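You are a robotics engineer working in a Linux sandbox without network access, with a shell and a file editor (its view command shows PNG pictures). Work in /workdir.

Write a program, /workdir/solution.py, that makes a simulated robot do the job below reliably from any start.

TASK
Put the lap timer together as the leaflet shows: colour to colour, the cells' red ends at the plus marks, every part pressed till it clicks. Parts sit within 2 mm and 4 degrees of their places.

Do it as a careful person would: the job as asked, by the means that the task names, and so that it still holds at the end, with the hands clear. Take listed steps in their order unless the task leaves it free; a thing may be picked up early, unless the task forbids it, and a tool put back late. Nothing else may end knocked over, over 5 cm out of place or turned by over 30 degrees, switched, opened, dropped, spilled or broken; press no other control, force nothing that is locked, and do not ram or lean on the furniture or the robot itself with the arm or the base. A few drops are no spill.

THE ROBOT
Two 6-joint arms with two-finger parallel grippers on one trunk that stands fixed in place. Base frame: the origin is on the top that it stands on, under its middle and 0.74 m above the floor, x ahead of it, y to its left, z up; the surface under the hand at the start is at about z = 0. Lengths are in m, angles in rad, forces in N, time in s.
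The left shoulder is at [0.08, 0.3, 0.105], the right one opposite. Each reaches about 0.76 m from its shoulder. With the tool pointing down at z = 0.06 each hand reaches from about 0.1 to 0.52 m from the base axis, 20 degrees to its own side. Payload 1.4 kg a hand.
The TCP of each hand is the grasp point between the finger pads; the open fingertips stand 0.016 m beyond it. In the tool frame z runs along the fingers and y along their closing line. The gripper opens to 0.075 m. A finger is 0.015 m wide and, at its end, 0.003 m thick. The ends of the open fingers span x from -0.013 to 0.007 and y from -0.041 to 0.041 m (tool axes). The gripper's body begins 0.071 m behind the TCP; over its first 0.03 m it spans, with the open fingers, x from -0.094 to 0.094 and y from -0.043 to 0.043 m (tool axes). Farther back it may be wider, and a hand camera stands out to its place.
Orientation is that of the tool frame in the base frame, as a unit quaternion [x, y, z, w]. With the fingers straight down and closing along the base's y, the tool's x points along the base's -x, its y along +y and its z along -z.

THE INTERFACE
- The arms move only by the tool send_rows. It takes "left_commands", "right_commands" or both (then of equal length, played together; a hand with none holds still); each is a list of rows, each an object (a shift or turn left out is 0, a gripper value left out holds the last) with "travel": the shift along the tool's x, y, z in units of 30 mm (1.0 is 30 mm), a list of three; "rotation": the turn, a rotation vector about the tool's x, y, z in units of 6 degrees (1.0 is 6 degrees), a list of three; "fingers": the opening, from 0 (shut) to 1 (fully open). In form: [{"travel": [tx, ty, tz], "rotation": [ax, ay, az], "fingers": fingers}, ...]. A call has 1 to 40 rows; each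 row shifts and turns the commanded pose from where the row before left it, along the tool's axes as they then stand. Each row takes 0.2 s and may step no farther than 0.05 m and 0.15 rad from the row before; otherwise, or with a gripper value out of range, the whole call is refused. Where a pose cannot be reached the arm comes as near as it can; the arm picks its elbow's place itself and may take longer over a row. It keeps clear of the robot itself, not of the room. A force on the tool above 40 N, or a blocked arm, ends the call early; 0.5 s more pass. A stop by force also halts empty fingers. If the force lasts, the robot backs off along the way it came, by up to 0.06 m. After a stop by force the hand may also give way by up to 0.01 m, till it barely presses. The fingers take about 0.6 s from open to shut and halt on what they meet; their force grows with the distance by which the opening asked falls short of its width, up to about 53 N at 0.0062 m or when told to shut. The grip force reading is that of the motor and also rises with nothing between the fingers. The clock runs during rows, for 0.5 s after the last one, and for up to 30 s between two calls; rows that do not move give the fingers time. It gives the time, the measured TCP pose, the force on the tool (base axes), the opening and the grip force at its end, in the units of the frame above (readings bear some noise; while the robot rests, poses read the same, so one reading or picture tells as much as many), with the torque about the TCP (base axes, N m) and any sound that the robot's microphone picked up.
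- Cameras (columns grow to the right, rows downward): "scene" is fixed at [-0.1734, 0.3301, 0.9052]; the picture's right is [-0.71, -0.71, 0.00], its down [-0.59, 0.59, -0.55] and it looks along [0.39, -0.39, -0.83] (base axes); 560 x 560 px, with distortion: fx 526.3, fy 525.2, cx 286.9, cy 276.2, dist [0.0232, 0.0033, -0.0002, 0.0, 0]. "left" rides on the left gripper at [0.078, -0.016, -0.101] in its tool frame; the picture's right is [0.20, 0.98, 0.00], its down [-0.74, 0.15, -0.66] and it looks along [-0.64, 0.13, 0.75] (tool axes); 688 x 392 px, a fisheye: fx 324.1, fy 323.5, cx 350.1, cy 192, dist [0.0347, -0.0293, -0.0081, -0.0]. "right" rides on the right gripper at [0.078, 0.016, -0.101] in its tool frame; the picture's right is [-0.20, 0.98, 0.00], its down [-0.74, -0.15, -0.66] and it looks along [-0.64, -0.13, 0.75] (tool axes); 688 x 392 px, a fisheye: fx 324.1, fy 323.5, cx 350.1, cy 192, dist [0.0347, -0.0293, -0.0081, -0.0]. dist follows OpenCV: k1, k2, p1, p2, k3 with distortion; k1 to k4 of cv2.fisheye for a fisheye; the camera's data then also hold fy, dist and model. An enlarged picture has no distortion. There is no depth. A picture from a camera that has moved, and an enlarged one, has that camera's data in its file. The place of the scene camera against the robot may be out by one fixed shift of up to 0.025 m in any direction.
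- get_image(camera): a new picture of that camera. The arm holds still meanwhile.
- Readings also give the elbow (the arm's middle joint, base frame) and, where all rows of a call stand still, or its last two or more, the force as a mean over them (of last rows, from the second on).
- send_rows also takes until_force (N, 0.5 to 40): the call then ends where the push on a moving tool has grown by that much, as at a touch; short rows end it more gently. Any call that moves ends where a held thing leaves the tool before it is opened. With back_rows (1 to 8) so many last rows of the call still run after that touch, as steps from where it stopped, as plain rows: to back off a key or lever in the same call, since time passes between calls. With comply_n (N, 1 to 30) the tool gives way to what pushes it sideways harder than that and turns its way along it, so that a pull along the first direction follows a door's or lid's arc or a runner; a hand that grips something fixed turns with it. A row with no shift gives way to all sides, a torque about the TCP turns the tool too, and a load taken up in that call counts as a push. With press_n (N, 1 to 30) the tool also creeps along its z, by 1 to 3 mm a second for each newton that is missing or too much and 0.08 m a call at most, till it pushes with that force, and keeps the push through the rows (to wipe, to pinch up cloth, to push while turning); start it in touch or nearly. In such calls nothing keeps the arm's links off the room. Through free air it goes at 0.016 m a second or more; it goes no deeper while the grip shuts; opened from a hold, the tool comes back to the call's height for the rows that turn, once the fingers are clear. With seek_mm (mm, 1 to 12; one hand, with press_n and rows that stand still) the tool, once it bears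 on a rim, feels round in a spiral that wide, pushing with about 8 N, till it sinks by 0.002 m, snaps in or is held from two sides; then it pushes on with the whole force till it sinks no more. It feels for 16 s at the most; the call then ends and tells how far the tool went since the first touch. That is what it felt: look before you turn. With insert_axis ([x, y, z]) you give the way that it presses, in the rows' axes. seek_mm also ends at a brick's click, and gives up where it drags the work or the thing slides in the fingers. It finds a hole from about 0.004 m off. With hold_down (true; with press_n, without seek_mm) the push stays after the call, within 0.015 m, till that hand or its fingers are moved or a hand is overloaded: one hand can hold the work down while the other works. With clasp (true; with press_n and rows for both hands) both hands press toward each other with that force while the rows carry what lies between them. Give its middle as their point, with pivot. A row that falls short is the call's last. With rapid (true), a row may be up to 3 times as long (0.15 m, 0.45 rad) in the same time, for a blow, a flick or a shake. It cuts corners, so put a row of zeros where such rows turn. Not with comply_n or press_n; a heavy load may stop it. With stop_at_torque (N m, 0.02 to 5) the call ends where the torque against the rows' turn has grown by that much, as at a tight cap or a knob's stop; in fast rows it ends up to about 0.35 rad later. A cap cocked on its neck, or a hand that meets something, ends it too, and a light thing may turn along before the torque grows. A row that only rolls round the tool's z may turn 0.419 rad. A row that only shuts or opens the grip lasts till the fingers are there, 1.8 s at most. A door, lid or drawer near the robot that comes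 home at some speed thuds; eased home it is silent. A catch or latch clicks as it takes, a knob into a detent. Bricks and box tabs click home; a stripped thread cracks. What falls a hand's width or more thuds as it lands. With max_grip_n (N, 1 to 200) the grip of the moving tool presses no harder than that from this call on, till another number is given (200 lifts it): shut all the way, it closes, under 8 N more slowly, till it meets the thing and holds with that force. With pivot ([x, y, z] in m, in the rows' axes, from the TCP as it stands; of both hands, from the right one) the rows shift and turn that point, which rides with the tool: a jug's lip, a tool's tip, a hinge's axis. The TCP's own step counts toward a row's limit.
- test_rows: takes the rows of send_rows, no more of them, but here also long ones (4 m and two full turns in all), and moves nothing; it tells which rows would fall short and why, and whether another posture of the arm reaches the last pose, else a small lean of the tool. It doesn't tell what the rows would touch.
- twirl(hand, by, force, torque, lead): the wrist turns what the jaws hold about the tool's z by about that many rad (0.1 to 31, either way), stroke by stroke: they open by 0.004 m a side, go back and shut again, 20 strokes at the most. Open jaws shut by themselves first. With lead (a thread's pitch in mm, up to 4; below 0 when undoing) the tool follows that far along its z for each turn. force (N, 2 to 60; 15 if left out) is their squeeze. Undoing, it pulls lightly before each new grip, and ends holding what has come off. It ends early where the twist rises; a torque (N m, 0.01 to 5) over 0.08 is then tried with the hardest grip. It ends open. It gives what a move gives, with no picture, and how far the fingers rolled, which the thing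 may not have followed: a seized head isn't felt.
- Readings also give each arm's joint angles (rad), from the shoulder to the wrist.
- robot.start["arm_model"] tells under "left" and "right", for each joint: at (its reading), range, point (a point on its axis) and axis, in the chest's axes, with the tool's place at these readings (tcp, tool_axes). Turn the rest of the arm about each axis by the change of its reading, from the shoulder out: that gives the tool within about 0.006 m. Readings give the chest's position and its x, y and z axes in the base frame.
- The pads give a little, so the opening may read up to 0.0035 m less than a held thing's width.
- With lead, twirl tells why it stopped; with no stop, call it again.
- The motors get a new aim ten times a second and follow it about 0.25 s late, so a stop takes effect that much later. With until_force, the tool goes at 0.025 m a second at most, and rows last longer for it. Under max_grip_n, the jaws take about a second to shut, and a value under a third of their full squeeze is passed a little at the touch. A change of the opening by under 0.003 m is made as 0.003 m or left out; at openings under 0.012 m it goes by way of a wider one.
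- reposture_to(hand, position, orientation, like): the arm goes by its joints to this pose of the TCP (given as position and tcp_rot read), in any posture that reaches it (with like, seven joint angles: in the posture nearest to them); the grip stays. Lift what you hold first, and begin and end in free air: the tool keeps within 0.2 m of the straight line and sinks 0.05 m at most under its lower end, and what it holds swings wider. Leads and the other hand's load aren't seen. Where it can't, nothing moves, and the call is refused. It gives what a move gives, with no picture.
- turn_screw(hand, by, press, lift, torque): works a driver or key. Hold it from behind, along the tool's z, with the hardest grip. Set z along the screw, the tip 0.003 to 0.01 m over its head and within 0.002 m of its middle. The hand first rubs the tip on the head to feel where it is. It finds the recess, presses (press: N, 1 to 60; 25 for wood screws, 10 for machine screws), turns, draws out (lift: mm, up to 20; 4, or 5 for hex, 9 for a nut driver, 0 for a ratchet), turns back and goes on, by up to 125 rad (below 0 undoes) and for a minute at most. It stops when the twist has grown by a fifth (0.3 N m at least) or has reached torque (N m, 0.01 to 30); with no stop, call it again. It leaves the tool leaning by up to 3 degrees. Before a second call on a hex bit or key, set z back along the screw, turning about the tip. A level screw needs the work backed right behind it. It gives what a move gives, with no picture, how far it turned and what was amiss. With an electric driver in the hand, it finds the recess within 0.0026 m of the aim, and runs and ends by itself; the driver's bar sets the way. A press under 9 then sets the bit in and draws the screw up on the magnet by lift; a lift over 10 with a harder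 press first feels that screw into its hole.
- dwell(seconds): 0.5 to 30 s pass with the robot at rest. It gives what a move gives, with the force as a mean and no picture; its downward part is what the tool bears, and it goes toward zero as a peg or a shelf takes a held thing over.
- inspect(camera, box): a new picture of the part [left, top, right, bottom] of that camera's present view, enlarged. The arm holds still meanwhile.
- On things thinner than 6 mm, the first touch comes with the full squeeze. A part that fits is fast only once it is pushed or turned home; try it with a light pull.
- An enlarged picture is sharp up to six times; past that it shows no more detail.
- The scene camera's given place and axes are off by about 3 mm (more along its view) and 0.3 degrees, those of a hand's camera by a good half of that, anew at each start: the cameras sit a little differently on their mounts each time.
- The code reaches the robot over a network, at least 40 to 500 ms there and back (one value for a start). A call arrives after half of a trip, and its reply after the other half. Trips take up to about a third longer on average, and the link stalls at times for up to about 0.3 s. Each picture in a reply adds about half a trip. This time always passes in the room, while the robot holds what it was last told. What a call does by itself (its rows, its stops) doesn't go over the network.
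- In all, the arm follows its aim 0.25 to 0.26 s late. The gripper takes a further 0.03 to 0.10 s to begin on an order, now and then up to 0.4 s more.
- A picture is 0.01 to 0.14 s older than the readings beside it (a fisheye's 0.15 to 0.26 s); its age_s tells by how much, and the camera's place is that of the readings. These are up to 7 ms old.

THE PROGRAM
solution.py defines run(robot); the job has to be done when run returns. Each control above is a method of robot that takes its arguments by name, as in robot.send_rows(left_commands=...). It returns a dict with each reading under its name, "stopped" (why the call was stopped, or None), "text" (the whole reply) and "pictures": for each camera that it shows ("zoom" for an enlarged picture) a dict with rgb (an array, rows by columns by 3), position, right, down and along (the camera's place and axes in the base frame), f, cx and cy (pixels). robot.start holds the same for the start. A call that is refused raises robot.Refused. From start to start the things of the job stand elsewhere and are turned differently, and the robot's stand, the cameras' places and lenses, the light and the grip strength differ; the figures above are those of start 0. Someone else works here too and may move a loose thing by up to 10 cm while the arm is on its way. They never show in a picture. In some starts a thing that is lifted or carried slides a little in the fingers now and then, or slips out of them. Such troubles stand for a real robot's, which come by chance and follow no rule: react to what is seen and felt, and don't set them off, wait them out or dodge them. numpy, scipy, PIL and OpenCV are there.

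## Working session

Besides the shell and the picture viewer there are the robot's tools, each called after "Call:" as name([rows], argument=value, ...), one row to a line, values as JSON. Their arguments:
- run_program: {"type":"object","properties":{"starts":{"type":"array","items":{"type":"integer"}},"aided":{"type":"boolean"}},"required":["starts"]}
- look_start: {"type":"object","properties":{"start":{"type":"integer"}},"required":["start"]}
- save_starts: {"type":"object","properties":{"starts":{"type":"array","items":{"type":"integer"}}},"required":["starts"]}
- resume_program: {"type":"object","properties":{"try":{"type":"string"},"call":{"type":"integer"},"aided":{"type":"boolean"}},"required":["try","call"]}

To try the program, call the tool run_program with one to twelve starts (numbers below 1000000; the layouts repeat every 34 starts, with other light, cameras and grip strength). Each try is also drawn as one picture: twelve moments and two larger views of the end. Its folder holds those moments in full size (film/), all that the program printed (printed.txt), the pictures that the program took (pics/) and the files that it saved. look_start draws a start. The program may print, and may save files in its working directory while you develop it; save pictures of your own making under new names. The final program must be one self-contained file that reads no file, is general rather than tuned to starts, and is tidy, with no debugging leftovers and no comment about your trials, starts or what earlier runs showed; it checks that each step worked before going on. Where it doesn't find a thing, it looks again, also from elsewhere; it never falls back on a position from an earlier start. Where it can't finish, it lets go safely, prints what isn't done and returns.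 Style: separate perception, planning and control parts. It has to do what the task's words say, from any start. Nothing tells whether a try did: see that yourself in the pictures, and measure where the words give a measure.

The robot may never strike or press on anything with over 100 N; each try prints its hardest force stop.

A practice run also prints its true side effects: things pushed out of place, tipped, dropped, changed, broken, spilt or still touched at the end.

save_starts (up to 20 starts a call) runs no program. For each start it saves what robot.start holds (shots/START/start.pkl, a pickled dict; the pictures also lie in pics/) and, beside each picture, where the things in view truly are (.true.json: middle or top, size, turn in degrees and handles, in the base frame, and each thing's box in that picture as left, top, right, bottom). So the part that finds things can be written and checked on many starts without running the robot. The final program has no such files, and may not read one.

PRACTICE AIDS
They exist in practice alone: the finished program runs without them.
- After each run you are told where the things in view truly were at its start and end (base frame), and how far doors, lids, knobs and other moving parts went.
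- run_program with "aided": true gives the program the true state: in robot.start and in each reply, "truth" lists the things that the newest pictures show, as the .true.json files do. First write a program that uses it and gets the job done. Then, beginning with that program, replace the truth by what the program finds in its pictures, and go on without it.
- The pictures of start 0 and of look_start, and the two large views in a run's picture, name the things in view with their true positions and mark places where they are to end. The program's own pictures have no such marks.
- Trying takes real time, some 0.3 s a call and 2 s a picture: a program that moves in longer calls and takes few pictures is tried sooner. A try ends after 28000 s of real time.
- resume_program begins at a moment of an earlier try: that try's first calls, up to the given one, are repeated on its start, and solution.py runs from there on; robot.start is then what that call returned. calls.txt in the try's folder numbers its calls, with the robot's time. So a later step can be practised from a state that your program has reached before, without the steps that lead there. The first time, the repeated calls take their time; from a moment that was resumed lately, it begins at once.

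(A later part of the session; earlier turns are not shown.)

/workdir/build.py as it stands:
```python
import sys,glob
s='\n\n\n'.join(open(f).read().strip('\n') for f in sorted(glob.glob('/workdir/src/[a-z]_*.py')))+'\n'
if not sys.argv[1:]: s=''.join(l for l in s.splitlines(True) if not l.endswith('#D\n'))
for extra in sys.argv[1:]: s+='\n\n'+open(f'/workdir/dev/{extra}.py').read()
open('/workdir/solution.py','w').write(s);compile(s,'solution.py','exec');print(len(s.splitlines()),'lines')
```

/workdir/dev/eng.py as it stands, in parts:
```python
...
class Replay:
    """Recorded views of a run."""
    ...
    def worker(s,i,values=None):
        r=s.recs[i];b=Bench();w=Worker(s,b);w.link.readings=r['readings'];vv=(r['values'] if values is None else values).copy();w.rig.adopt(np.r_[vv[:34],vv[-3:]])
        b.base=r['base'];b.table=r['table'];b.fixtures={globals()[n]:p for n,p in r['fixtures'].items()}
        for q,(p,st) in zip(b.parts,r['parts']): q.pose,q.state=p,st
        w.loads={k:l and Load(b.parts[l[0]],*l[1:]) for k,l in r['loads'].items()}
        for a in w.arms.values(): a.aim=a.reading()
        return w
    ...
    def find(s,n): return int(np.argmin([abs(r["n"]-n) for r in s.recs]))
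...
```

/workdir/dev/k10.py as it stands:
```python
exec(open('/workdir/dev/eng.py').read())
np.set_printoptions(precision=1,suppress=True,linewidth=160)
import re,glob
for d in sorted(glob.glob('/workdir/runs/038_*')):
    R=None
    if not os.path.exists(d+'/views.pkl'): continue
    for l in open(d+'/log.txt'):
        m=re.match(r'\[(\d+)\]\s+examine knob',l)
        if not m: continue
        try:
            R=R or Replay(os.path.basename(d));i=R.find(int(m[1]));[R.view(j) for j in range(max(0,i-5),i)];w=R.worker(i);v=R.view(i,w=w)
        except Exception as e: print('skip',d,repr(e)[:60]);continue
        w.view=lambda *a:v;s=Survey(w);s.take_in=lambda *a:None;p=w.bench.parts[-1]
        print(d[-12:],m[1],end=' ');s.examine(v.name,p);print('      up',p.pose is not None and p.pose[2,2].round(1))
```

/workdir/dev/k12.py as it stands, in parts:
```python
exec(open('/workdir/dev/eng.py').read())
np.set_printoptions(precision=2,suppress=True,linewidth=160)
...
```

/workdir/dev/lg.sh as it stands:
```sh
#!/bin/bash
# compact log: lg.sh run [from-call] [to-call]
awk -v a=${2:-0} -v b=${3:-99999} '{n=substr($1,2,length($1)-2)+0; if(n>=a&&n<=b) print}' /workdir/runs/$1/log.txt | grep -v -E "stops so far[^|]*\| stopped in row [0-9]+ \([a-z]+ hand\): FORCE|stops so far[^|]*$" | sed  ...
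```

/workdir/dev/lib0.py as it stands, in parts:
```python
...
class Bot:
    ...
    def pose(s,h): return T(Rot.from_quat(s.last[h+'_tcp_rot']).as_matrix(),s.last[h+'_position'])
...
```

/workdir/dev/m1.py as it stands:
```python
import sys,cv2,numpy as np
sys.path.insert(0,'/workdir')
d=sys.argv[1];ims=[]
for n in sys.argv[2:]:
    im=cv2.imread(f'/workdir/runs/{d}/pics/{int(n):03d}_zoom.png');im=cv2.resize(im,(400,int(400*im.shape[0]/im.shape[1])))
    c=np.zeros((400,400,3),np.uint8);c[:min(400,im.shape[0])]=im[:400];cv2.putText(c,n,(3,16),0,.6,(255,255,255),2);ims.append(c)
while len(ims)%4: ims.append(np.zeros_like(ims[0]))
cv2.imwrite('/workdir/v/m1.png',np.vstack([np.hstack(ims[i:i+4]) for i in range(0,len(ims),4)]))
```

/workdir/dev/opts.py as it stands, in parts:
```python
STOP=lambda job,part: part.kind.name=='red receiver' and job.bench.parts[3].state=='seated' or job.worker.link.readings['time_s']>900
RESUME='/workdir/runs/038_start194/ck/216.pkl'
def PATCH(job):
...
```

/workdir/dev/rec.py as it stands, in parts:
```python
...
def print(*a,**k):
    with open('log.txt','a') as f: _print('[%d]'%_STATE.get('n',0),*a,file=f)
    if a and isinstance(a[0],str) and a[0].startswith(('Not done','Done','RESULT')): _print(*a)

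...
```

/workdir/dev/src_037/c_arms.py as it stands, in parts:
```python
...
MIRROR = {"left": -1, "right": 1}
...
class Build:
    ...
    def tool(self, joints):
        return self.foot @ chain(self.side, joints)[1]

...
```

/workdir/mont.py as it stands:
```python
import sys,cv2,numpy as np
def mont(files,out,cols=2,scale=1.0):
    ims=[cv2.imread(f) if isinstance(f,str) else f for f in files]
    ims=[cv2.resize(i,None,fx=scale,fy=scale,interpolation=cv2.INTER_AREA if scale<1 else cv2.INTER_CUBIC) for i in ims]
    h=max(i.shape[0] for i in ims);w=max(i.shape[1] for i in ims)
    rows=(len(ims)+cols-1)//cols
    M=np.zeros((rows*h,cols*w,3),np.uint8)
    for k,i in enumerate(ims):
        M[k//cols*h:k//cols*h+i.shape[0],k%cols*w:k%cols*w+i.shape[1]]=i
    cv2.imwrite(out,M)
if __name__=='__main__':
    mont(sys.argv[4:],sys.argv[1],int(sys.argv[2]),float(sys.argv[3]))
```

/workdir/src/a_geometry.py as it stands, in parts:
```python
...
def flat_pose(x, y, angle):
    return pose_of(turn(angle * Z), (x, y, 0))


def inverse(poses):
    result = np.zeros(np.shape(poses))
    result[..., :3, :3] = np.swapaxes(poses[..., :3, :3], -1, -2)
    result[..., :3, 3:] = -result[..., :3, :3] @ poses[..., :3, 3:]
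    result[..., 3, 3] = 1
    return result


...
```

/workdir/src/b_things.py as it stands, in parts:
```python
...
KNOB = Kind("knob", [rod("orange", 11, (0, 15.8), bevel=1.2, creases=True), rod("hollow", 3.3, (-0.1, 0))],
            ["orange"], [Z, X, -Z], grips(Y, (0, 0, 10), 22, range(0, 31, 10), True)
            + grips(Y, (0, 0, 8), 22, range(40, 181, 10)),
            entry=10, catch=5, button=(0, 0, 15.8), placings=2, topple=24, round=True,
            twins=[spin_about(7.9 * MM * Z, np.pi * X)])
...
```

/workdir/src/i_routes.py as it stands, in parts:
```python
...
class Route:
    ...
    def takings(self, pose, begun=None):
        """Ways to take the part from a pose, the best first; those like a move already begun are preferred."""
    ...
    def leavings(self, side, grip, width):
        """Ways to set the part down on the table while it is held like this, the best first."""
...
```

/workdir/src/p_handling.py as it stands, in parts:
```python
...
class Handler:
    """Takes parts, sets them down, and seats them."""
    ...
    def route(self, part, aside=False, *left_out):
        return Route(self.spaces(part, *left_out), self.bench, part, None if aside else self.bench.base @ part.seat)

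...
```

```bash
cd /workdir; W=150 dev/lg.sh 038_start194 795 830; ls runs/038_start194/ck | sort -n | awk '$1+0>790 && $1+0<830' | tr '\n' ' '; sed -n 808,818p runs/038_start194/calls.txt; cat > dev/k13.py <<'E'
exec(open('/workdir/dev/eng.py').read())
np.set_printoptions(precision=2,suppress=True,linewidth=160)
R=Replay('038_start194');i=R.find(817);w=R.worker(i);h=Handler(w,None);p=w.bench.parts[-1]
p.pose=flat_pose(*p.pose[:2,3],0)@KNOB.rests[2];print(p.pose)
r=h.route(p);M=r.takings(p.pose)
for m in M[:3]: print(m.side,'%.1f'%m.cost,m.tool[:3,3],m.tool[:3,2])
m=M[0];L=h.route(p).leavings(m.side,inverse(m.pose)@m.tool,m.width)
for m in L[:3]: print('leave',m.side,'%.1f'%m.cost,m.tool[:3,3],m.tool[:3,2],m.pose[:3,2])
E
python dev/k13.py
```

```text
[796] == knob loose t 1416 cpu 303
[800] examine knob [402, 557, 397, 371, 390, 320, 292] q0.96 f0.99 [1.3 3.2 4.8 -0.7 -1.9 -6.5]
[800] take knob left cost 0.3 tool [0.071 -0.129 0.025] [-0.193 0.005 -0.981] w 0.022 0.036
[808] sank [0.7 -0.7 1.6 -0.3 -0.2 -0.1] width 0.0202
[809] send_rows: stopped in row 7 (left hand): the held thing left the tool
[809] Trouble: the left arm was stopped: stopped in row 7 (left hand): the held thing left the tool
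[810] == knob loose t 1435 cpu 305
[814] found [('knob', [39.0, -97.0, 8.0])] lost []
[814] == knob loose t 1440 cpu 307
[817] examine knob [304, 433, 370, 269, 228, 233, 217] q0.75 f0.98 [1.5 0.2 2.1 -0.5 0.5 4.3]
[817] take knob left cost 0.3 tool [0.044 -0.097 0.02] [0.006 -0.008 -1.] w 0.022 0.036
[825] sank [-0.8 0.2 1. -0.3 0. -0.] width 0.0206
[827] in hand 407 329 q0.77 f0.94 [2.9 0. -5.9 0.1 -2.8 -0.]
[827] == knob held t 1456 cpu 309
[830] seat knob left cost 0.2 tool [0.256 0.128 0.06] [0.048 -0.003 -0.999] w 0.022 0.036
796.pkl 810.pkl 814.pkl 827.pkl 808 1432.5 s send_rows
809 1434.2 s send_rows
810 1435.3 s send_rows
811 1436.1 s test_rows
812 1438.7 s send_rows
813 1439.8 s send_rows
814 1439.9 s inspect
815 1441.4 s test_rows
816 1443.8 s send_rows
817 1443.9 s inspect
818 1446.0 s send_rows
[[ 1.    0.    0.    0.04]
 [ 0.   -1.   -0.   -0.1 ]
 [ 0.    0.   -1.    0.02]
 [ 0.    0.    0.    1.  ]]
left 8.8 [ 0.05 -0.1   0.02] [-0.48 -0.13 -0.87]
left 8.8 [ 0.05 -0.1   0.02] [-0.5  -0.   -0.87]
right 8.8 [ 0.05 -0.1   0.02] [-0.48  0.13 -0.87]
leave left 8.5 [ 0.13 -0.01  0.02] [ 0.32 -0.56 -0.77] [ 0.5  -0.87  0.  ]
leave left 8.5 [ 0.16 -0.09  0.02] [ 0.64 -0.   -0.77] [ 1. -0.  0.]
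leave left 8.5 [ 0.12 -0.13  0.02] [ 0.64 -0.   -0.77] [ 1. -0.  0.]
```

```bash
cd /workdir; cat > dev/opts.py <<'E'
STOP=lambda job,part: job.worker.link.readings['time_s']>1900
RESUME='/workdir/runs/038_start194/ck/810.pkl'
def PATCH(job):
    job.worker.link.readings=job.worker.link.robot.start
    job.worker.refused={s:[] for s in MIRROR}
E
```

```text
(no output)
```

Call:
resume_program(try="038_start194", call=810)

```text
start 194: the program ran to its end; ended at 1585 s after 78 calls; force stops 0; side effects: none; picture: runs/041_start194/film.png
truly, at the start (base frame, m): red receiver middle [0.221, 0.416, 0.011], turned -34.0 degrees; yellow receiver middle [0.453, 0.056, 0.011], turned -37.0 degrees; green receiver middle [0.48, 0.482, 0.011], turned -118.0 degrees; blue receiver middle [0.189, 0.248, 0.011], turned 152.0 degrees; purple cell middle [0.125, 0.046, 0.009], turned 99.0 degrees; purple cell middle [0.152, -0.043, 0.009], turned 100.0 degrees; processor module middle [0.192, -0.247, 0.014], turned -141.0 degrees; grey timer lid middle [0.394, -0.258, 0.024], turned 64.0 degrees; red stub aerial middle [0.284, 0.4, 0.008], turned -154.0 degrees; yellow stub aerial middle [0.447, 0.373, 0.008], turned 101.0 degrees; green stub aerial middle [0.397, 0.17, 0.008], turned -65.0 degrees; orange menu knob middle [0.073, -0.129, 0.008], turned 68.0 degrees; peg block middle [0.38, 0.385, 0.011], turned -90.0 degrees; timer base middle [0.3, 0.13, 0.016], turned -90.0 degrees; leaflet middle [0.609, 0.17, 0.133], turned -90.0 degrees; cell rest middle [0.257, -0.06, 0.004], turned -90.0 degrees
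truly, at the end (base frame, m): red receiver middle [0.334, 0.202, 0.037], turned -90.0 degrees; yellow receiver middle [0.334, 0.154, 0.037], turned -90.0 degrees; green receiver middle [0.334, 0.106, 0.037], turned -90.0 degrees; blue receiver middle [0.334, 0.058, 0.037], turned -89.0 degrees; processor module middle [0.266, 0.13, 0.036], turned -90.0 degrees; grey timer lid middle [0.3, 0.13, 0.037], turned -90.0 degrees; red stub aerial middle [0.342, 0.202, 0.08], turned 164.0 degrees; yellow stub aerial middle [0.342, 0.154, 0.08], turned -29.0 degrees; green stub aerial middle [0.342, 0.106, 0.08], turned 0.0 degrees; blue stub aerial middle [0.342, 0.058, 0.08], turned 169.0 degrees; orange menu knob middle [0.26, 0.13, 0.054], turned -90.0 degrees; peg block middle [0.38, 0.385, 0.011], turned -90.0 degrees; timer base middle [0.3, 0.13, 0.016], turned -90.0 degrees; cell rest middle [0.257, -0.06, 0.004], turned -90.0 degrees; leaflet middle [0.609, 0.17, 0.133], turned -90.0 degrees
RESULT [] troubles 1 cpu 32
```

```bash
cd /workdir; W=170 dev/lg.sh 041_start194 | head -70
```

```text
[810] == knob loose t 1435 cpu 3
[814] found [('knob', [39.0, -97.0, 8.0])] lost []
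[814] == knob loose t 1440 cpu 5
[820] examine knob [538, 492, 461, 524, -1, 18, -14, 438, 543] q0.98 f0.99 [2.4 -0.7 2.4 1.8 0.5 -4.2]
[822] take knob right cost 9.2 tool [0.036 -0.101 0.016] [0.506 -0.015 -0.863] w 0.022 0.036
[828] sank [1.2 0.2 2.5 -0. -0.2 -0.1] width 0.0207
[830] in hand 382 382 q0.66 f0.99 [1.1 0.4 -0.9 -0.2 0.2 -0.1]
[830] == knob held t 1470 cpu 11
[834] set down right cost 8.6 tool [0.115 -0.13 0.022] [-0.643 0. -0.766] up [1. 0. 0.]
[837] == knob loose t 1494 cpu 16
[841] examine knob [-259, 455, 457, 457, 457, 457, 457, 486, 487] q0.96 f0.98 [-8.3 -3.4 3.3 0.2 0.6 1.]
[843] take knob right cost 4.8 tool [0.119 -0.134 0.019] [0.509 -0. -0.861] w 0.022 0.036
[849] sank [0.2 0.8 0.8 -0.2 -0. -0.1] width 0.0202
[851] in hand 495 422 q0.87 f0.97 [1.4 0.3 -2.4 -0. 0.1 0.]
[851] == knob held t 1516 cpu 23
[854] set down right cost 3.9 tool [0.145 -0.13 0.02] [-0.643 0. -0.766] up [0. 0. 1.]
[857] == knob loose t 1530 cpu 25
[862] examine knob [389, 220, 452, 399, 168, 195, 155, 478, 501] q0.88 f0.99 [-4.2 -2.7 2.3 -1.8 -2. -178.7]
[864] take knob left cost 0.4 tool [0.149 -0.131 0.02] [0.026 -0.016 -1.] w 0.022 0.036
[870] sank [-0.1 0.6 1.8 -0. -0.3 -0.1] width 0.0209
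[872] in hand 445 358 q0.86 f0.94 [1.9 0.4 -4.5 -0.2 0.5 -0.]
[872] == knob held t 1551 cpu 29
[875] seat knob left cost 0.0 tool [0.26 0.127 0.063] [-0.014 -0.006 -1.] w 0.022 0.036
[876] in hand 486 486 q0.86 f0.96 [-0.6 -0.8 0. -0.3 -0.6 -0.]
[877] timer 0.95 358 [0.3 -0.1 -0.3 -0.1 0.2 0.4] [0.1 0.15 0.18 0.13 0.14 0.09]
[877] off by [-0.9 -1. 0.3 -0.5 -0.6 0.]
[881] above [1.2 -0.3 12.1 -0. 0. 0.]
[882] touch [0.8 0.1 11.6 -0. 0. 0.] False
[884] send_rows: the left tool went since the first touch: [-0.0005, 0.0005, -0.0009] | heard: snap | stopped in row 2 (left hand): it sank and bears again, or is held fr
[884] seek [0.1 1.5 1.2 -0.5 -1.9 -0.3] True
[888] RESULT [] troubles 1 cpu 32
```

```bash
cd /workdir; sed -i "s#runs/038_\*#runs/0[34][0-9]_*#" dev/k10.py; python dev/k10.py 2>&1 | paste - - | cut -c1-100,130-200 | awk '{print}' | sed 's/examine knob//' | tail -36; echo "STOP=lambda job,part: job.worker.link.readings['time_s']>3000" > dev/opts.py; python build.py; awk 'length>120' solution.py | wc -l; grep -n "print(" solution.py; python -m pyflakes solution.py 2>/dev/null | head; diff dev/clean_037.py solution.py
```

```text
/030_start40 867     [533, 518, 537, 151, 150, 142, 129, 444, 112] q0.97 f0.97 [-0.7 -0.up 1.0
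/031_start64 848     [485, 475, 474, 202, 204, 411, 178, 459, 520] q0.92 f0.98 [-1.4  0.up 1.0
/031_start67 863     [526, 539, 526, 177, 187, 172, 175, 451, 172] q0.96 f0.98 [-0.7  0.up 1.0
/031_start74 1070     [377, 396, 376, 378, 565, 519, 317, 530, 581] q0.95 f0.96 [-4.5 13 up 1.0
/031_start74 1076     [529, 459, 537, 157, 151, 142, 108, 446, 101] q0.95 f0.99 [-5.1  3 up 1.0
/031_start93 721     [423, 431, 439, 35, 19, 25, 37, 344, 34] q0.86 f0.97 [-1.6 -2.2  0.0
032_start104 928     [-330, 482, 552, 203, 158, 194, 158, 479, 178] q0.97 f0.97 [ 3.3 21 up 1.0
032_start104 931     [558, 561, 555, 292, 330, 308, 490, 504, 559] q0.97 f0.97 [ 0.   0.up 1.0
032_start105 1125     [512, 486, 512, 140, 136, 124, 126, 423, 124] q0.93 f0.97 [ 3.3 -4 up 1.0
032_start106 940     [426, 425, 420, 19, 37, 41, 35, 329, -9] q0.88 f0.93 [-0.4  4.4  1.0
032_start106 960     [376, 379, 373, -6, -16, -18, -13, 303, -50] q0.83 f0.85 [-0.9 -2.8p 1.0
032_start111 712     [514, 501, 518, 177, 180, 179, 139, 430, 116] q0.92 f0.97 [-0.6 -0.up 1.0
032_start114 1115     [503, 506, 503, 135, 131, 158, 105, 414, 101] q0.94 f0.94 [-2.7  0 up 1.0
032_start116 861     [520, 531, 522, 156, 159, 153, 146, 438, 97] q0.94 f0.98 [ 2.1  2.1p 1.0
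032_start117 1123     [466, 467, 421, 114, 116, 87, 97, 369, 58] q0.93 f0.96 [ 1.4 -0.4  1.0
032_start121 856     [542, 535, 538, 176, 163, 162, 143, 453, 140] q0.97 f0.97 [ 1.4 -2.up 1.0
032_start125 806     [-160, 515] q0.91 f0.97 [ 2.7 11.9  1.5  0.4  1.1  4.6]	      up 1.
032_start125 834     [523, 528, 527, 171, 185, 156, 161, 437, 164] q0.96 f0.96 [-1.1  0.up 1.0
035_start116 877     [554, 561, 508, 548, 317, 258, 309, 504, 554] q0.99 f0.97 [ 2.2  1.up 1.0
036_start139 742     [538, 545, 539, 232, 221, 244, 217, 460, 239] q0.96 f0.95 [ 0.8 -4.up 1.0
036_start148 718     [556, 558, 554, 515, 297, 292, 284, 509, 558] q0.98 f0.97 [-2.5  0.up 1.0
036_start151 836     [540, 543, 341, 375, 325, 532, 367, 455, 331] q0.93 f0.94 [-5.7  1.up 1.0
036_start165 770     [548, 544, 548, 290, 270, 289, 264, 461, 303] q0.95 f0.97 [-1.5  0.up 1.0
038_start189 776     [549, 548, 544, 269, 247, 267, 245, 464, 277] q0.95 f0.96 [-2.4 -1.up 1.0
038_start194 800     [552, 554, 393, 351, 367, 319, 389, 473, 336] q0.96 f0.99 [ 0.7  3.up 1.0
038_start194 817     [247, 414, 283, 460, 232, 234, 219, 542, 387] q0.85 f1.00 [  1.5         up -1.0
038_start194 884     [559, 557, 560, 611, 320, 319, 296, 549, 607] q0.96 f0.98 [ -0.9         up -1.0
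038_start194 948     [561, 564, 561, 628, 333, 326, 293, 558, 632] q0.98 f0.97 [ -0.5  -      up -1.0
038_start194 1011     [553, 554, 542, 593, 301, 326, 284, 558, 602] q0.97 f0.98 [ -2.6  	      up -1.0
041_start194 820     [537, 489, 460, 522, -20, 13, -16, 436, 542] q0.98 f0.98 [ 2.4 -0.7p -1.0
041_start194 841     [-260, 453, 455, 455, 455, 455, 455, 484, 485] q0.96 f0.97 [   7.5 179. ]	      up 0.0
041_start194 862     [394, 209, 440, 393, 171, 178, 160, 469, 510] q0.91 f0.99 [  -4.4  78. ]	      up 1.0
2666 lines
0
2661:        print(f"Stopped because {trouble}.")
2666:    print(f"Not done: {', '.join(undone)}." if undone else "Done: every part has clicked home.")
171a172
>     "hollow": (0, 999, -1.0, 2.0, -1.0, 0.8),
483,484c484
< KNOB = Kind("knob", [rod("orange", 11, (0, 15.8), bevel=1.2, creases=True),
<                      rod("black", 3.4, (-0.1, 0), traced=False)],
---
> KNOB = Kind("knob", [rod("orange", 11, (0, 15.8), bevel=1.2, creases=True), rod("hollow", 3.3, (-0.1, 0))],
487c487,488
<             entry=10, catch=5, button=(0, 0, 15.8), placings=2, topple=24, round=True)
---
>             entry=10, catch=5, button=(0, 0, 15.8), placings=2, topple=24, round=True,
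>             twins=[spin_about(7.9 * MM * Z, np.pi * X)])
1679,1680c1680,1684
<         for angle in np.array([-16, 16, -32, 32, -48, 48][:6 if self.kind.round else 4]) * DEG:
<             turns = np.reshape([spin_about(carry(proper[i], PINCH), angle * Z) for i in chosen], (-1, 4, 4))
---
>         yaws = (-16, 16, -32, 32, -48, 48)[:6 if self.kind.round else 4]
>         for yaw, roll in np.array([(0, -16), (0, 16), *((yaw, 0) for yaw in yaws)]) * DEG:
>             turns = np.reshape([raised(spin_about(carry(tool, PINCH), yaw * Z + roll * tool[:3, 0]), 0.014 * abs(roll))
>                                 for tool in proper[chosen]], (-1, 4, 4))
>             angle = yaw + roll
1915c1919,1920
<         self.barred = {side: [] for side in MIRROR}  # tool poses that have proved out of reach
---
>         self.barred = {side: [] for side in MIRROR}  # tool poses that are not to be tried again for now
>         self.refused = {side: [] for side in MIRROR}  # and those to which the robot will not go down
1922c1927
<         return Space(self.arms[side].build, terrain, POST + bars, self.barred[side])
---
>         return Space(self.arms[side].build, terrain, POST + bars, self.barred[side] + self.refused[side])
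2301,2304d2305
<         arm.fingers(move.opening)
<         if not self.can_descend(move):
<             self.worker.barred[move.side].append(move.tool)
<             raise NoWay(f"the hand can't go down to the {part.kind.name}")
2323c2324
<         """Get a hand over a loose part, and a fresh look at it; the move that takes it from there."""
---
>         """Get a hand over a loose part, look at it afresh and set the fingers; the move that takes it from there."""
2325c2326
<         for _ in range(6):
---
>         for _ in range(12):
2328c2329,2333
<                 return moves[0]
---
>                 self.worker.arms[side].fingers(moves[0].opening)
>                 if self.can_descend(moves[0]):
>                     return moves[0]
>                 self.worker.refused[side].append(moves[0].tool)
>                 continue
```

```bash
cd /workdir; cp solution.py dev/clean_042.py; cp -r src dev/src_042
```

```text
(no output)
```

Call:
run_program(starts=[196,197,198,199,200,201,202,203,204,205])

```text
start 196: the program ran to its end; ended at 1708 s after 813 calls; force stops 0; side effects: none; picture: runs/042_start196/film.png
truly, at the start (base frame, m): red receiver middle [0.29, 0.25, 0.011], turned 24.0 degrees; yellow receiver middle [0.359, 0.45, 0.011], turned 137.0 degrees; blue receiver middle [0.272, 0.365, 0.011], turned 49.0 degrees; purple cell middle [0.126, -0.171, 0.013], turned -169.0 degrees; purple cell middle [0.172, -0.036, 0.009], turned -21.0 degrees; processor module middle [0.156, 0.064, 0.014], turned -25.0 degrees; grey timer lid middle [0.372, -0.271, 0.024], turned 113.0 degrees; red stub aerial middle [0.4, -0.001, 0.008], turned 98.0 degrees; yellow stub aerial middle [0.243, 0.181, 0.008], turned -21.0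 degrees; green stub aerial middle [0.442, 0.251, 0.008], turned 104.0 degrees; blue stub aerial middle [0.406, 0.426, 0.008], turned 89.0 degrees; orange menu knob middle [0.219, -0.228, 0.008], turned -164.0 degrees; peg block middle [0.378, 0.268, 0.011], turned -98.0 degrees; leaflet middle [0.585, 0.086, 0.133], turned -91.0 degrees; cell rest middle [0.168, -0.15, 0.004], turned -81.0 degrees; timer base middle [0.3, 0.03, 0.016], turned -90.0 degrees
truly, at the end (base frame, m): red receiver middle [0.334, 0.102, 0.037], turned -90.0 degrees; yellow receiver middle [0.334, 0.054, 0.037], turned -90.0 degrees; green receiver middle [0.334, 0.006, 0.037], turned -90.0 degrees; blue receiver middle [0.334, -0.042, 0.037], turned -90.0 degrees; processor module middle [0.266, 0.03, 0.036], turned -90.0 degrees; grey timer lid middle [0.3, 0.03, 0.037], turned -90.0 degrees; red stub aerial middle [0.342, 0.102, 0.08], turned 92.0 degrees; yellow stub aerial middle [0.342, 0.054, 0.08], turned -58.0 degrees; green stub aerial middle [0.342, 0.006, 0.08], turned 165.0 degrees; blue stub aerial middle [0.342, -0.042, 0.08], turned 120.0 degrees; orange menu knob middle [0.26, 0.03, 0.054], turned 164.0 degrees; peg block middle [0.378, 0.268, 0.011], turned -98.0 degrees; cell rest middle [0.168, -0.15, 0.004], turned -81.0 degrees; timer base middle [0.3, 0.03, 0.016], turned -90.0 degrees; leaflet middle [0.585, 0.086, 0.133], turned -91.0 degrees
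Done: every part has clicked home.

start 197: the program ran to its end; ended at 1971 s after 1014 calls; force stops 0; side effects: none; picture: runs/042_start197/film.png
truly, at the start (base frame, m): red receiver middle [0.16, 0.005, 0.011], turned -157.0 degrees; yellow receiver middle [0.173, 0.33, 0.011], turned 159.0 degrees; green receiver middle [0.424, 0.062, 0.011], turned 55.0 degrees; blue receiver middle [0.447, 0.19, 0.011], turned -131.0 degrees; purple cell middle [0.127, -0.16, 0.009], turned -107.0 degrees; purple cell middle [0.327, -0.124, 0.009], turned 131.0 degrees; processor module middle [0.39, -0.158, 0.014], turned 56.0 degrees; grey timer lid middle [0.562, -0.277, 0.024], turned 43.0 degrees; red stub aerial middle [0.155, 0.223, 0.008], turned 134.0 degrees; yellow stub aerial middle [0.205, 0.221, 0.008], turned 111.0 degrees; green stub aerial middle [0.191, -0.055, 0.008], turned -26.0 degrees; blue stub aerial middle [0.341, 0.402, 0.016], turned 54.0 degrees; orange menu knob middle [0.03, -0.154, 0.008], turned 1.0 degrees; peg block middle [0.322, 0.286, 0.011], turned -94.0 degrees; cell rest middle [0.271, -0.194, 0.004], turned -126.0 degrees; leaflet middle [0.593, 0.157, 0.133], turned -91.0 degrees
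truly, at the end (base frame, m): red receiver middle [0.334, 0.102, 0.037], turned -90.0 degrees; yellow receiver middle [0.334, 0.054, 0.037], turned -90.0 degrees; green receiver middle [0.334, 0.006, 0.037], turned -90.0 degrees; blue receiver middle [0.334, -0.042, 0.037], turned -90.0 degrees; processor module middle [0.266, 0.03, 0.036], turned -90.0 degrees; grey timer lid middle [0.3, 0.03, 0.038], turned -89.0 degrees; red stub aerial middle [0.342, 0.102, 0.08], turned 164.0 degrees; yellow stub aerial middle [0.342, 0.054, 0.08], turned 91.0 degrees; green stub aerial middle [0.342, 0.006, 0.08], turned 30.0 degrees; blue stub aerial middle [0.342, -0.042, 0.08], turned 84.0 degrees; orange menu knob middle [0.26, 0.03, 0.054], turned 68.0 degrees; peg block middle [0.322, 0.286, 0.011], turned -94.0 degrees; cell rest middle [0.271, -0.194, 0.004], turned -126.0 degrees; timer base middle [0.3, 0.03, 0.016], turned -90.0 degrees; leaflet middle [0.593, 0.157, 0.133], turned -91.0 degrees
Done: every part has clicked home.

start 198: the program ran to its end; ended at 1853 s after 974 calls; force stops 0; side effects: none; picture: runs/042_start198/film.png
truly, at the start (base frame, m): red receiver middle [0.466, -0.071, 0.011], turned -60.0 degrees; yellow receiver middle [0.407, -0.216, 0.011], turned -119.0 degrees; green receiver middle [0.111, -0.02, 0.011], turned -123.0 degrees; blue receiver middle [0.1, 0.091, 0.011], turned -152.0 degrees; purple cell middle [0.091, -0.101, 0.009], turned 27.0 degrees; purple cell middle [0.168, -0.349, 0.009], turned -10.0 degrees; processor module middle [0.305, -0.433, 0.014], turned -3.0 degrees; grey timer lid middle [0.442, -0.41, 0.024], turned 106.0 degrees; red stub aerial middle [0.408, -0.035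, 0.008], turned 129.0 degrees; yellow stub aerial middle [0.418, 0.022, 0.008], turned -61.0 degrees; green stub aerial middle [0.276, 0.083, 0.008], turned -138.0 degrees; blue stub aerial middle [0.447, 0.054, 0.008], turned -50.0 degrees; orange menu knob middle [0.198, -0.154, 0.008], turned -65.0 degrees; peg block middle [0.38, 0.185, 0.011], turned -90.0 degrees; cell rest middle [0.257, -0.26, 0.004], turned -90.0 degrees; timer base middle [0.3, -0.07, 0.016], turned -90.0 degrees
truly, at the end (base frame, m): red receiver middle [0.334, 0.002, 0.037], turned -90.0 degrees; yellow receiver middle [0.334, -0.046, 0.037], turned -91.0 degrees; green receiver middle [0.334, -0.094, 0.037], turned -91.0 degrees; blue receiver middle [0.334, -0.142, 0.037], turned -91.0 degrees; processor module middle [0.266, -0.07, 0.036], turned -90.0 degrees; grey timer lid middle [0.3, -0.07, 0.037], turned -90.0 degrees; red stub aerial middle [0.342, 0.002, 0.08], turned -16.0 degrees; yellow stub aerial middle [0.342, -0.046, 0.08], turned -102.0 degrees; green stub aerial middle [0.342, -0.094, 0.08], turned 150.0 degrees; blue stub aerial middle [0.342, -0.142, 0.08], turned 0.0 degrees; orange menu knob middle [0.26, -0.07, 0.054], turned 12.0 degrees; cell rest middle [0.257, -0.26, 0.004], turned -90.0 degrees; peg block middle [0.38, 0.185, 0.011], turned -90.0 degrees; timer base middle [0.3, -0.07, 0.016], turned -90.0 degrees
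Done: every part has clicked home.

start 199: the program ran to its end; ended at 1633 s after 849 calls; force stops 0; side effects: none; picture: runs/042_start199/film.png
truly, at the start (base frame, m): red receiver middle [0.064, 0.105, 0.011], turned -113.0 degrees; yellow receiver middle [0.297, 0.476, 0.011], turned 127.0 degrees; green receiver middle [0.448, 0.327, 0.011], turned 25.0 degrees; blue receiver middle [0.126, 0.066, 0.011], turned -22.0 degrees; purple cell middle [0.197, -0.348, 0.009], turned -12.0 degrees; purple cell middle [0.182, -0.127, 0.013], turned -83.0 degrees; processor module middle [0.42, -0.044, 0.014], turned 22.0 degrees; grey timer lid middle [0.46, -0.32, 0.024], turned -123.0 degrees; red stub aerial middle [0.213, 0.206, 0.008], turned 96.0 degrees; yellow stub aerial middle [0.287, 0.419, 0.008], turned -35.0 degrees; green stub aerial middle [0.292, 0.208, 0.008], turned -177.0 degrees; blue stub aerial middle [0.248, 0.432, 0.008], turned 108.0 degrees; orange menu knob middle [0.297, -0.375, 0.008], turned -149.0 degrees; peg block middle [0.38, 0.285, 0.011], turned -90.0 degrees; leaflet middle [0.59, 0.088, 0.133], turned -90.0 degrees; timer base middle [0.3, 0.03, 0.016], turned -90.0 degrees
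truly, at the end (base frame, m): red receiver middle [0.334, 0.102, 0.037], turned -90.0 degrees; yellow receiver middle [0.334, 0.054, 0.037], turned -90.0 degrees; green receiver middle [0.334, 0.006, 0.037], turned -90.0 degrees; blue receiver middle [0.334, -0.042, 0.037], turned -91.0 degrees; processor module middle [0.266, 0.03, 0.036], turned -90.0 degrees; grey timer lid middle [0.3, 0.03, 0.037], turned -90.0 degrees; red stub aerial middle [0.342, 0.102, 0.08], turned 166.0 degrees; yellow stub aerial middle [0.342, 0.054, 0.08], turned 121.0 degrees; green stub aerial middle [0.342, 0.006, 0.08], turned 31.0 degrees; blue stub aerial middle [0.342, -0.042, 0.08], turned 15.0 degrees; orange menu knob middle [0.26, 0.03, 0.054], turned 63.0 degrees; peg block middle [0.38, 0.285, 0.011], turned -90.0 degrees; cell rest middle [0.156, -0.13, 0.004], turned -83.0 degrees; timer base middle [0.3, 0.03, 0.016], turned -90.0 degrees; leaflet middle [0.59, 0.088, 0.133], turned -90.0 degrees
Done: every part has clicked home.

start 200: the program ran to its end; ended at 1573 s after 750 calls; force stops 0; side effects: none; picture: runs/042_start200/film.png
truly, at the start (base frame, m): red receiver middle [0.489, 0.404, 0.011], turned 14.0 degrees; yellow receiver middle [0.54, 0.484, 0.011], turned -2.0 degrees; green receiver middle [0.46, 0.271, 0.011], turned -173.0 degrees; blue receiver middle [0.303, 0.312, 0.011], turned -115.0 degrees; purple cell middle [0.118, -0.156, 0.009], turned -81.0 degrees; purple cell middle [0.171, -0.068, 0.009], turned -51.0 degrees; processor module middle [0.246, -0.305, 0.014], turned -100.0 degrees; grey timer lid middle [0.408, -0.184, 0.024], turned 92.0 degrees; red stub aerial middle [0.342, 0.575, 0.008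], turned 73.0 degrees; yellow stub aerial middle [0.391, 0.407, 0.02], turned 84.0 degrees; green stub aerial middle [0.335, 0.511, 0.008], turned -152.0 degrees; blue stub aerial middle [0.404, 0.151, 0.008], turned -29.0 degrees; orange menu knob middle [0.058, -0.113, 0.008], turned 80.0 degrees; peg block middle [0.38, 0.385, 0.011], turned -90.0 degrees; cell rest middle [0.259, -0.074, 0.004], turned -99.0 degrees; timer base middle [0.3, 0.13, 0.016], turned -90.0 degrees
truly, at the end (base frame, m): yellow receiver middle [0.334, 0.154, 0.037], turned -89.0 degrees; green receiver middle [0.334, 0.106, 0.037], turned -90.0 degrees; blue receiver middle [0.334, 0.058, 0.037], turned -90.0 degrees; processor module middle [0.266, 0.13, 0.036], turned -90.0 degrees; grey timer lid middle [0.3, 0.13, 0.037], turned -90.0 degrees; red stub aerial middle [0.342, 0.202, 0.08], turned 166.0 degrees; yellow stub aerial middle [0.342, 0.154, 0.08], turned 151.0 degrees; green stub aerial middle [0.342, 0.106, 0.08], turned 135.0 degrees; blue stub aerial middle [0.342, 0.058, 0.08], turned 93.0 degrees; orange menu knob middle [0.26, 0.13, 0.054], turned -11.0 degrees; peg block middle [0.38, 0.385, 0.011], turned -90.0 degrees; timer base middle [0.3, 0.13, 0.016], turned -90.0 degrees; cell rest middle [0.259, -0.074, 0.004], turned -99.0 degrees; leaflet middle [0.614, 0.149, 0.133], turned -90.0 degrees
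Done: every part has clicked home.

start 201: the program ran to its end; ended at 2237 s after 1101 calls; force stops 0; side effects: none; picture: runs/042_start201/film.png
truly, at the start (base frame, m): red receiver middle [0.276, 0.276, 0.011], turned -32.0 degrees; yellow receiver middle [0.154, 0.04, 0.011], turned 152.0 degrees; green receiver middle [0.245, 0.442, 0.011], turned 156.0 degrees; blue receiver middle [0.369, 0.411, 0.011], turned -137.0 degrees; purple cell middle [0.066, -0.138, 0.009], turned 169.0 degrees; purple cell middle [0.253, -0.197, 0.013], turned 86.0 degrees; processor module middle [0.461, -0.159, 0.014], turned 10.0 degrees; grey timer lid middle [0.468, -0.339, 0.024], turned 41.0 degrees; red stub aerial middle [0.438, 0.348, 0.008], turned 119.0 degrees; yellow stub aerial middle [0.418, 0.12, 0.008], turned 171.0 degrees; green stub aerial middle [0.419, 0.283, 0.008], turned 6.0 degrees; blue stub aerial middle [0.434, 0.001, 0.008], turned 107.0 degrees; orange menu knob middle [0.198, -0.105, 0.008], turned 135.0 degrees; peg block middle [0.38, 0.235, 0.011], turned -90.0 degrees; cell rest middle [0.257, -0.21, 0.004], turned -94.0 degrees; leaflet middle [0.607, 0.07, 0.133], turned -91.0 degrees
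truly, at the end (base frame, m): red receiver middle [0.334, 0.052, 0.037], turned -90.0 degrees; yellow receiver middle [0.334, 0.004, 0.037], turned -90.0 degrees; green receiver middle [0.334, -0.044, 0.037], turned -90.0 degrees; blue receiver middle [0.334, -0.092, 0.037], turned -91.0 degrees; processor module middle [0.266, -0.02, 0.036], turned -90.0 degrees; grey timer lid middle [0.3, -0.02, 0.037], turned -90.0 degrees; red stub aerial middle [0.342, 0.052, 0.08], turned 91.0 degrees; yellow stub aerial middle [0.342, 0.004, 0.08], turned -118.0 degrees; green stub aerial middle [0.342, -0.044, 0.08], turned 15.0 degrees; blue stub aerial middle [0.342, -0.092, 0.08], turned -120.0 degrees; orange menu knob middle [0.26, -0.02, 0.054], turned 142.0 degrees; cell rest middle [0.257, -0.21, 0.004], turned -94.0 degrees; peg block middle [0.38, 0.235, 0.011], turned -90.0 degrees; timer base middle [0.3, -0.02, 0.016], turned -90.0 degrees
Done: every part has clicked home.

start 202: the program ran to its end; ended at 1471 s after 769 calls; force stops 0; side effects: none; picture: runs/042_start202/film.png
truly, at the start (base frame, m): red receiver middle [0.227, 0.29, 0.011], turned 162.0 degrees; yellow receiver middle [0.289, 0.509, 0.011], turned 99.0 degrees; green receiver middle [0.119, 0.429, 0.011], turned 42.0 degrees; blue receiver middle [0.085, 0.151, 0.011], turned 62.0 degrees; purple cell middle [0.135, -0.023, 0.009], turned 96.0 degrees; purple cell middle [0.293, -0.048, 0.013], turned -104.0 degrees; processor module middle [0.198, -0.177, 0.014], turned 143.0 degrees; grey timer lid middle [0.457, -0.14, 0.024], turned 169.0 degrees; red stub aerial middle [0.178, 0.3, 0.008], turned -175.0 degrees; yellow stub aerial middle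 [0.464, 0.276, 0.008], turned 106.0 degrees; green stub aerial middle [0.437, 0.312, 0.008], turned 134.0 degrees; blue stub aerial middle [0.334, 0.355, 0.016], turned -114.0 degrees; orange menu knob middle [0.22, -0.121, 0.008], turned -83.0 degrees; peg block middle [0.364, 0.415, 0.011], turned -84.0 degrees; timer base middle [0.3, 0.13, 0.016], turned -90.0 degrees; leaflet middle [0.609, 0.17, 0.133], turned -90.0 degrees
truly, at the end (base frame, m): red receiver middle [0.334, 0.202, 0.037], turned -90.0 degrees; yellow receiver middle [0.334, 0.154, 0.037], turned -90.0 degrees; green receiver middle [0.334, 0.106, 0.037], turned -90.0 degrees; blue receiver middle [0.334, 0.058, 0.037], turned -89.0 degrees; processor module middle [0.266, 0.13, 0.036], turned -89.0 degrees; grey timer lid middle [0.3, 0.13, 0.037], turned -90.0 degrees; red stub aerial middle [0.342, 0.202, 0.08], turned 135.0 degrees; yellow stub aerial middle [0.342, 0.154, 0.08], turned -17.0 degrees; green stub aerial middle [0.342, 0.106, 0.08], turned 135.0 degrees; blue stub aerial middle [0.342, 0.058, 0.08], turned 77.0 degrees; orange menu knob middle [0.26, 0.13, 0.054], turned 156.0 degrees; peg block middle [0.364, 0.415, 0.011], turned -84.0 degrees; timer base middle [0.3, 0.13, 0.016], turned -90.0 degrees; cell rest middle [0.269, -0.041, 0.004], turned -104.0 degrees; leaflet middle [0.609, 0.17, 0.133], turned -90.0 degrees
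Done: every part has clicked home.

start 203: the program ran to its end; ended at 1863 s after 892 calls; force stops 1, the hardest at 40 N; side effects: none; picture: runs/042_start203/film.png
truly, at the start (base frame, m): red receiver middle [0.483, 0.212, 0.011], turned -11.0 degrees; yellow receiver middle [0.472, 0.005, 0.011], turned 29.0 degrees; green receiver middle [0.103, 0.118, 0.011], turned 77.0 degrees; blue receiver middle [0.177, -0.102, 0.011], turned -131.0 degrees; purple cell middle [0.106, -0.19, 0.009], turned 101.0 degrees; purple cell middle [0.141, -0.359, 0.009], turned 88.0 degrees; processor module middle [0.47, -0.238, 0.014], turned 147.0 degrees; grey timer lid middle [0.465, -0.531, 0.024], turned 98.0 degrees; red stub aerial middle [0.445, -0.143, 0.008], turned 52.0 degrees; yellow stub aerial middle [0.248, 0.202, 0.008], turned -41.0 degrees; green stub aerial middle [0.208, 0.066, 0.008], turned -172.0 degrees; blue stub aerial middle [0.369, -0.059, 0.008], turned 0.0 degrees; orange menu knob middle [0.246, -0.466, 0.008], turned -96.0 degrees; cell rest middle [0.257, -0.36, 0.004], turned -90.0 degrees; timer base middle [0.3, -0.17, 0.016], turned -90.0 degrees; peg block middle [0.38, 0.085, 0.011], turned -90.0 degrees
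truly, at the end (base frame, m): red receiver middle [0.334, -0.098, 0.037], turned -91.0 degrees; yellow receiver middle [0.334, -0.146, 0.037], turned -90.0 degrees; green receiver middle [0.334, -0.194, 0.037], turned -90.0 degrees; processor module middle [0.266, -0.17, 0.036], turned -90.0 degrees; grey timer lid middle [0.3, -0.17, 0.037], turned -90.0 degrees; red stub aerial middle [0.342, -0.098, 0.08], turned -61.0 degrees; yellow stub aerial middle [0.342, -0.146, 0.08], turned -125.0 degrees; green stub aerial middle [0.342, -0.194, 0.08], turned -121.0 degrees; blue stub aerial middle [0.342, -0.242, 0.08], turned 34.0 degrees; orange menu knob middle [0.26, -0.17, 0.054], turned -19.0 degrees; cell rest middle [0.257, -0.36, 0.004], turned -90.0 degrees; timer base middle [0.3, -0.17, 0.016], turned -90.0 degrees; peg block middle [0.38, 0.085, 0.011], turned -90.0 degrees
Done: every part has clicked home.

start 204: the program ran to its end; ended at 1168 s after 454 calls; force stops 0; side effects: none; picture: runs/042_start204/film.png
truly, at the start (base frame, m): red receiver middle [0.162, 0.184, 0.011], turned 129.0 degrees; yellow receiver middle [0.422, -0.129, 0.011], turned -66.0 degrees; green receiver middle [0.554, 0.158, 0.011], turned -6.0 degrees; blue receiver middle [0.295, 0.12, 0.011], turned 123.0 degrees; purple cell middle [0.093, -0.426, 0.009], turned -158.0 degrees; purple cell middle [0.228, -0.362, 0.013], turned -104.0 degrees; processor module middle [0.189, -0.567, 0.014], turned 135.0 degrees; grey timer lid middle [0.361, -0.532, 0.024], turned 25.0 degrees; red stub aerial middle [0.462, -0.088, 0.008], turned 90.0 degrees; yellow stub aerial middle [0.136, 0.253, 0.008], turned -143.0 degrees; green stub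 aerial middle [0.436, 0.071, 0.014], turned -43.0 degrees; blue stub aerial middle [0.204, 0.037, 0.008], turned 44.0 degrees; orange menu knob middle [0.117, -0.149, 0.008], turned 117.0 degrees; timer base middle [0.3, -0.17, 0.016], turned -90.0 degrees; peg block middle [0.384, 0.101, 0.011], turned -84.0 degrees; cell rest middle [0.203, -0.356, 0.004], turned -104.0 degrees
truly, at the end (base frame, m): red receiver middle [0.339, -0.102, 0.042], turned -107.0 degrees; yellow receiver middle [0.338, -0.149, 0.037], turned -92.0 degrees; green receiver middle [0.336, -0.197, 0.037], turned -93.0 degrees; blue receiver middle [0.334, -0.245, 0.037], turned -93.0 degrees; purple cell middle [0.093, -0.426, 0.009], turned -158.0 degrees; purple cell middle [0.228, -0.362, 0.013], turned -104.0 degrees; processor module middle [0.189, -0.567, 0.014], turned 135.0 degrees; grey timer lid middle [0.361, -0.532, 0.024], turned 25.0 degrees; red stub aerial middle [0.462, -0.088, 0.008], turned 90.0 degrees; yellow stub aerial middle [0.136, 0.253, 0.008], turned -143.0 degrees; green stub aerial middle [0.436, 0.071, 0.014], turned -43.0 degrees; blue stub aerial middle [0.204, 0.037, 0.008], turned 44.0 degrees; orange menu knob middle [0.117, -0.149, 0.008], turned 117.0 degrees; cell rest middle [0.203, -0.356, 0.004], turned -104.0 degrees; timer base middle [0.303, -0.172, 0.016], turned -92.0 degrees; peg block middle [0.384, 0.101, 0.011], turned -84.0 degrees
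Stopped because the red receiver is not where it was seen.
Not done: red receiver, cell, cell, processor, lid, red aerial, yellow aerial, green aerial, blue aerial, knob.

start 205: the program ran to its end; ended at 1620 s after 785 calls; force stops 0; side effects: none; picture: runs/042_start205/film.png
truly, at the start (base frame, m): red receiver middle [0.431, 0.301, 0.011], turned -2.0 degrees; yellow receiver middle [0.139, 0.11, 0.011], turned -30.0 degrees; green receiver middle [0.424, 0.411, 0.011], turned -63.0 degrees; blue receiver middle [0.374, 0.328, 0.011], turned 152.0 degrees; purple cell middle [0.022, -0.135, 0.009], turned -74.0 degrees; purple cell middle [0.254, -0.213, 0.009], turned -110.0 degrees; processor module middle [0.157, -0.241, 0.014], turned -2.0 degrees; grey timer lid middle [0.422, -0.24, 0.024], turned 147.0 degrees; red stub aerial middle [0.279, 0.398, 0.008], turned 120.0 degrees; yellow stub aerial middle [0.264, 0.278, 0.008], turned -174.0 degrees; green stub aerial middle [0.326, 0.277, 0.02], turned -88.0 degrees; blue stub aerial middle [0.428, 0.236, 0.008], turned 91.0 degrees; orange menu knob middle [0.26, -0.353, 0.008], turned -137.0 degrees; peg block middle [0.33, 0.335, 0.011], turned -90.0 degrees; leaflet middle [0.559, 0.12, 0.133], turned -90.0 degrees; timer base middle [0.25, 0.08, 0.016], turned -90.0 degrees
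truly, at the end (base frame, m): red receiver middle [0.284, 0.152, 0.037], turned -90.0 degrees; yellow receiver middle [0.284, 0.104, 0.037], turned -90.0 degrees; green receiver middle [0.284, 0.056, 0.037], turned -90.0 degrees; blue receiver middle [0.284, 0.008, 0.037], turned -89.0 degrees; processor module middle [0.216, 0.08, 0.036], turned -90.0 degrees; grey timer lid middle [0.25, 0.08, 0.037], turned -90.0 degrees; red stub aerial middle [0.292, 0.152, 0.08], turned 159.0 degrees; yellow stub aerial middle [0.292, 0.104, 0.08], turned 136.0 degrees; green stub aerial middle [0.292, 0.056, 0.08], turned 120.0 degrees; blue stub aerial middle [0.292, 0.008, 0.08], turned 121.0 degrees; orange menu knob middle [0.21, 0.08, 0.054], turned -106.0 degrees; peg block middle [0.33, 0.335, 0.011], turned -90.0 degrees; cell rest middle [0.207, -0.11, 0.004], turned -90.0 degrees; timer base middle [0.25, 0.08, 0.016], turned -90.0 degrees; leaflet middle [0.559, 0.12, 0.133], turned -90.0 degrees
Done: every part has clicked home.
```

```bash
cd /workdir; ls runs/042_start204/pics | grep png | tr '\n' ' '; echo; awk '{printf "%s:%s ", $1, substr($4,1,4)}' runs/042_start204/calls.txt | cut -c1500-5000; echo; head -3 runs/042_start204/calls.txt; cat runs/042_start203/printed.txt; ls runs/042_start203/film; python dev/m1.py 042_start204 $(ls runs/042_start204/pics | grep zoom.png | sed -n 22,45p | cut -d_ -f1)
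```

```text
000_left.png 000_right.png 000_scene.png 006_zoom.png 010_zoom.png 017_zoom.png 021_zoom.png 025_zoom.png 029_zoom.png 033_zoom.png 040_zoom.png 045_zoom.png 049_zoom.png 053_zoom.png 057_zoom.png 062_zoom.png 068_zoom.png 074_zoom.png 078_zoom.png 082_zoom.png 086_zoom.png 091_zoom.png 095_zoom.png 100_zoom.png 107_zoom.png 111_zoom.png 122_zoom.png 133_zoom.png 145_zoom.png 157_zoom.png 168_zoom.png 174_zoom.png 175_zoom.png 190_zoom.png 201_zoom.png 212_zoom.png 222_zoom.png 235_zoom.png 246_zoom.png 250_zoom.png 251_zoom.png 269_zoom.png 282_zoom.png 288_zoom.png 301_zoom.png 307_zoom.png 320_zoom.png 324_zoom.png 334_zoom.png 345_zoom.png 355_zoom.png 367_zoom.png 377_zoom.png 381_zoom.png 382_zoom.png 385_zoom.png 400_zoom.png 411_zoom.png 423_zoom.png 434_zoom.png 439_zoom.png 440_zoom.png 442_zoom.png 453_zoom.png 464_zoom.png 480_zoom.png 481_zoom.png 484_zoom.png 487_zoom.png 491_zoom.png 497_zoom.png 502_zoom.png 503_zoom.png 
end 180:send 181:send 182:send 183:send 184:send 185:insp 186:test 187:send 188:test 189:send 190:send 191:send 192:test 193:send 194:test 195:send 196:send 197:insp 198:send 199:test 200:send 201:send 202:send 203:send 204:send 205:send 206:send 207:insp 208:test 209:send 210:test 211:insp 212:insp 213:send 214:send 215:send 216:send 217:send 218:send 219:send 220:send 221:send 222:send 223:send 224:send 225:test 226:send 227:test 228:insp 229:send 230:send 231:send 232:send 233:send 234:send 235:send 236:send 237:send 238:test 239:send 240:send 241:insp 242:send 243:test 244:send 245:test 246:insp 247:send 248:send 249:send 250:send 251:send 252:send 253:send 254:send 255:send 256:test 257:send 258:send 259:insp 260:send 261:test 262:send 263:test 264:insp 265:send 266:send 267:send 268:send 269:send 270:send 271:send 272:send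 273:send 274:test 275:send 276:send 277:insp 278:test 279:send 280:insp 281:send 282:test 283:send 284:send 285:send 286:send 287:send 288:send 289:send 290:insp 291:test 292:send 293:test 294:send 295:send 296:send 297:test 298:send 299:send 300:insp 301:send 302:test 303:send 304:send 305:send 306:send 307:send 308:send 309:send 310:insp 311:test 312:send 313:send 314:test 315:send 316:send 317:send 318:test 319:send 320:send 321:insp 322:send 323:test 324:send 325:send 326:send 327:send 328:send 329:send 330:send 331:insp 332:test 333:send 334:test 335:insp 336:insp 337:send 338:insp 339:send 340:send 341:send 342:send 343:send 344:send 345:send 346:send 347:send 348:test 349:send 350:test 351:send 352:send 353:insp 354:send 355:test 356:send 357:send 358:send 359:send 360:send 361:send 362:send 363:insp 364:test 365:send 366:test 367:send 368:send 369:send 370:test 371:send 372:test 373:send 374:send 375:insp 376:send 377:test 378:send 379:send 380:send 381:send 382:send 383:send 384:send 385:insp 386:test 387:send 388:send 389:test 390:insp 391:insp 392:send 393:insp 394:send 395:send 396:send 397:send 398:send 399:send 400:send 401:test 402:send 403:send 404:insp 405:send 406:test 407:send 408:send 409:send 410:send 411:send 412:send 413:send 414:insp 415:send 416:send 417:send 418:send 419:send 420:send 421:send 422:send 423:send 424:test 425:send 426:test 427:send 428:send 429:insp 430:insp 431:test 432:send 433:insp 434:test 435:send 436:insp 437:test 438:send 439:insp 440:test 441:send 442:test 443:send 444:send 445:insp 446:test 447:send 448:test 449:send 450:insp 451:insp 452:send 453:test 454:send 

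1 0.5 s test_rows
2 3.8 s send_rows
3 4.4 s test_rows
Done: every part has clicked home.
00_0s.png
01_76s.png
02_118s.png
03_202s.png
04_291s.png
05_456s.png
06_634s.png
07_918s.png
08_1079s.png
09_1336s.png
10_1561s.png
11_1863s.png
```

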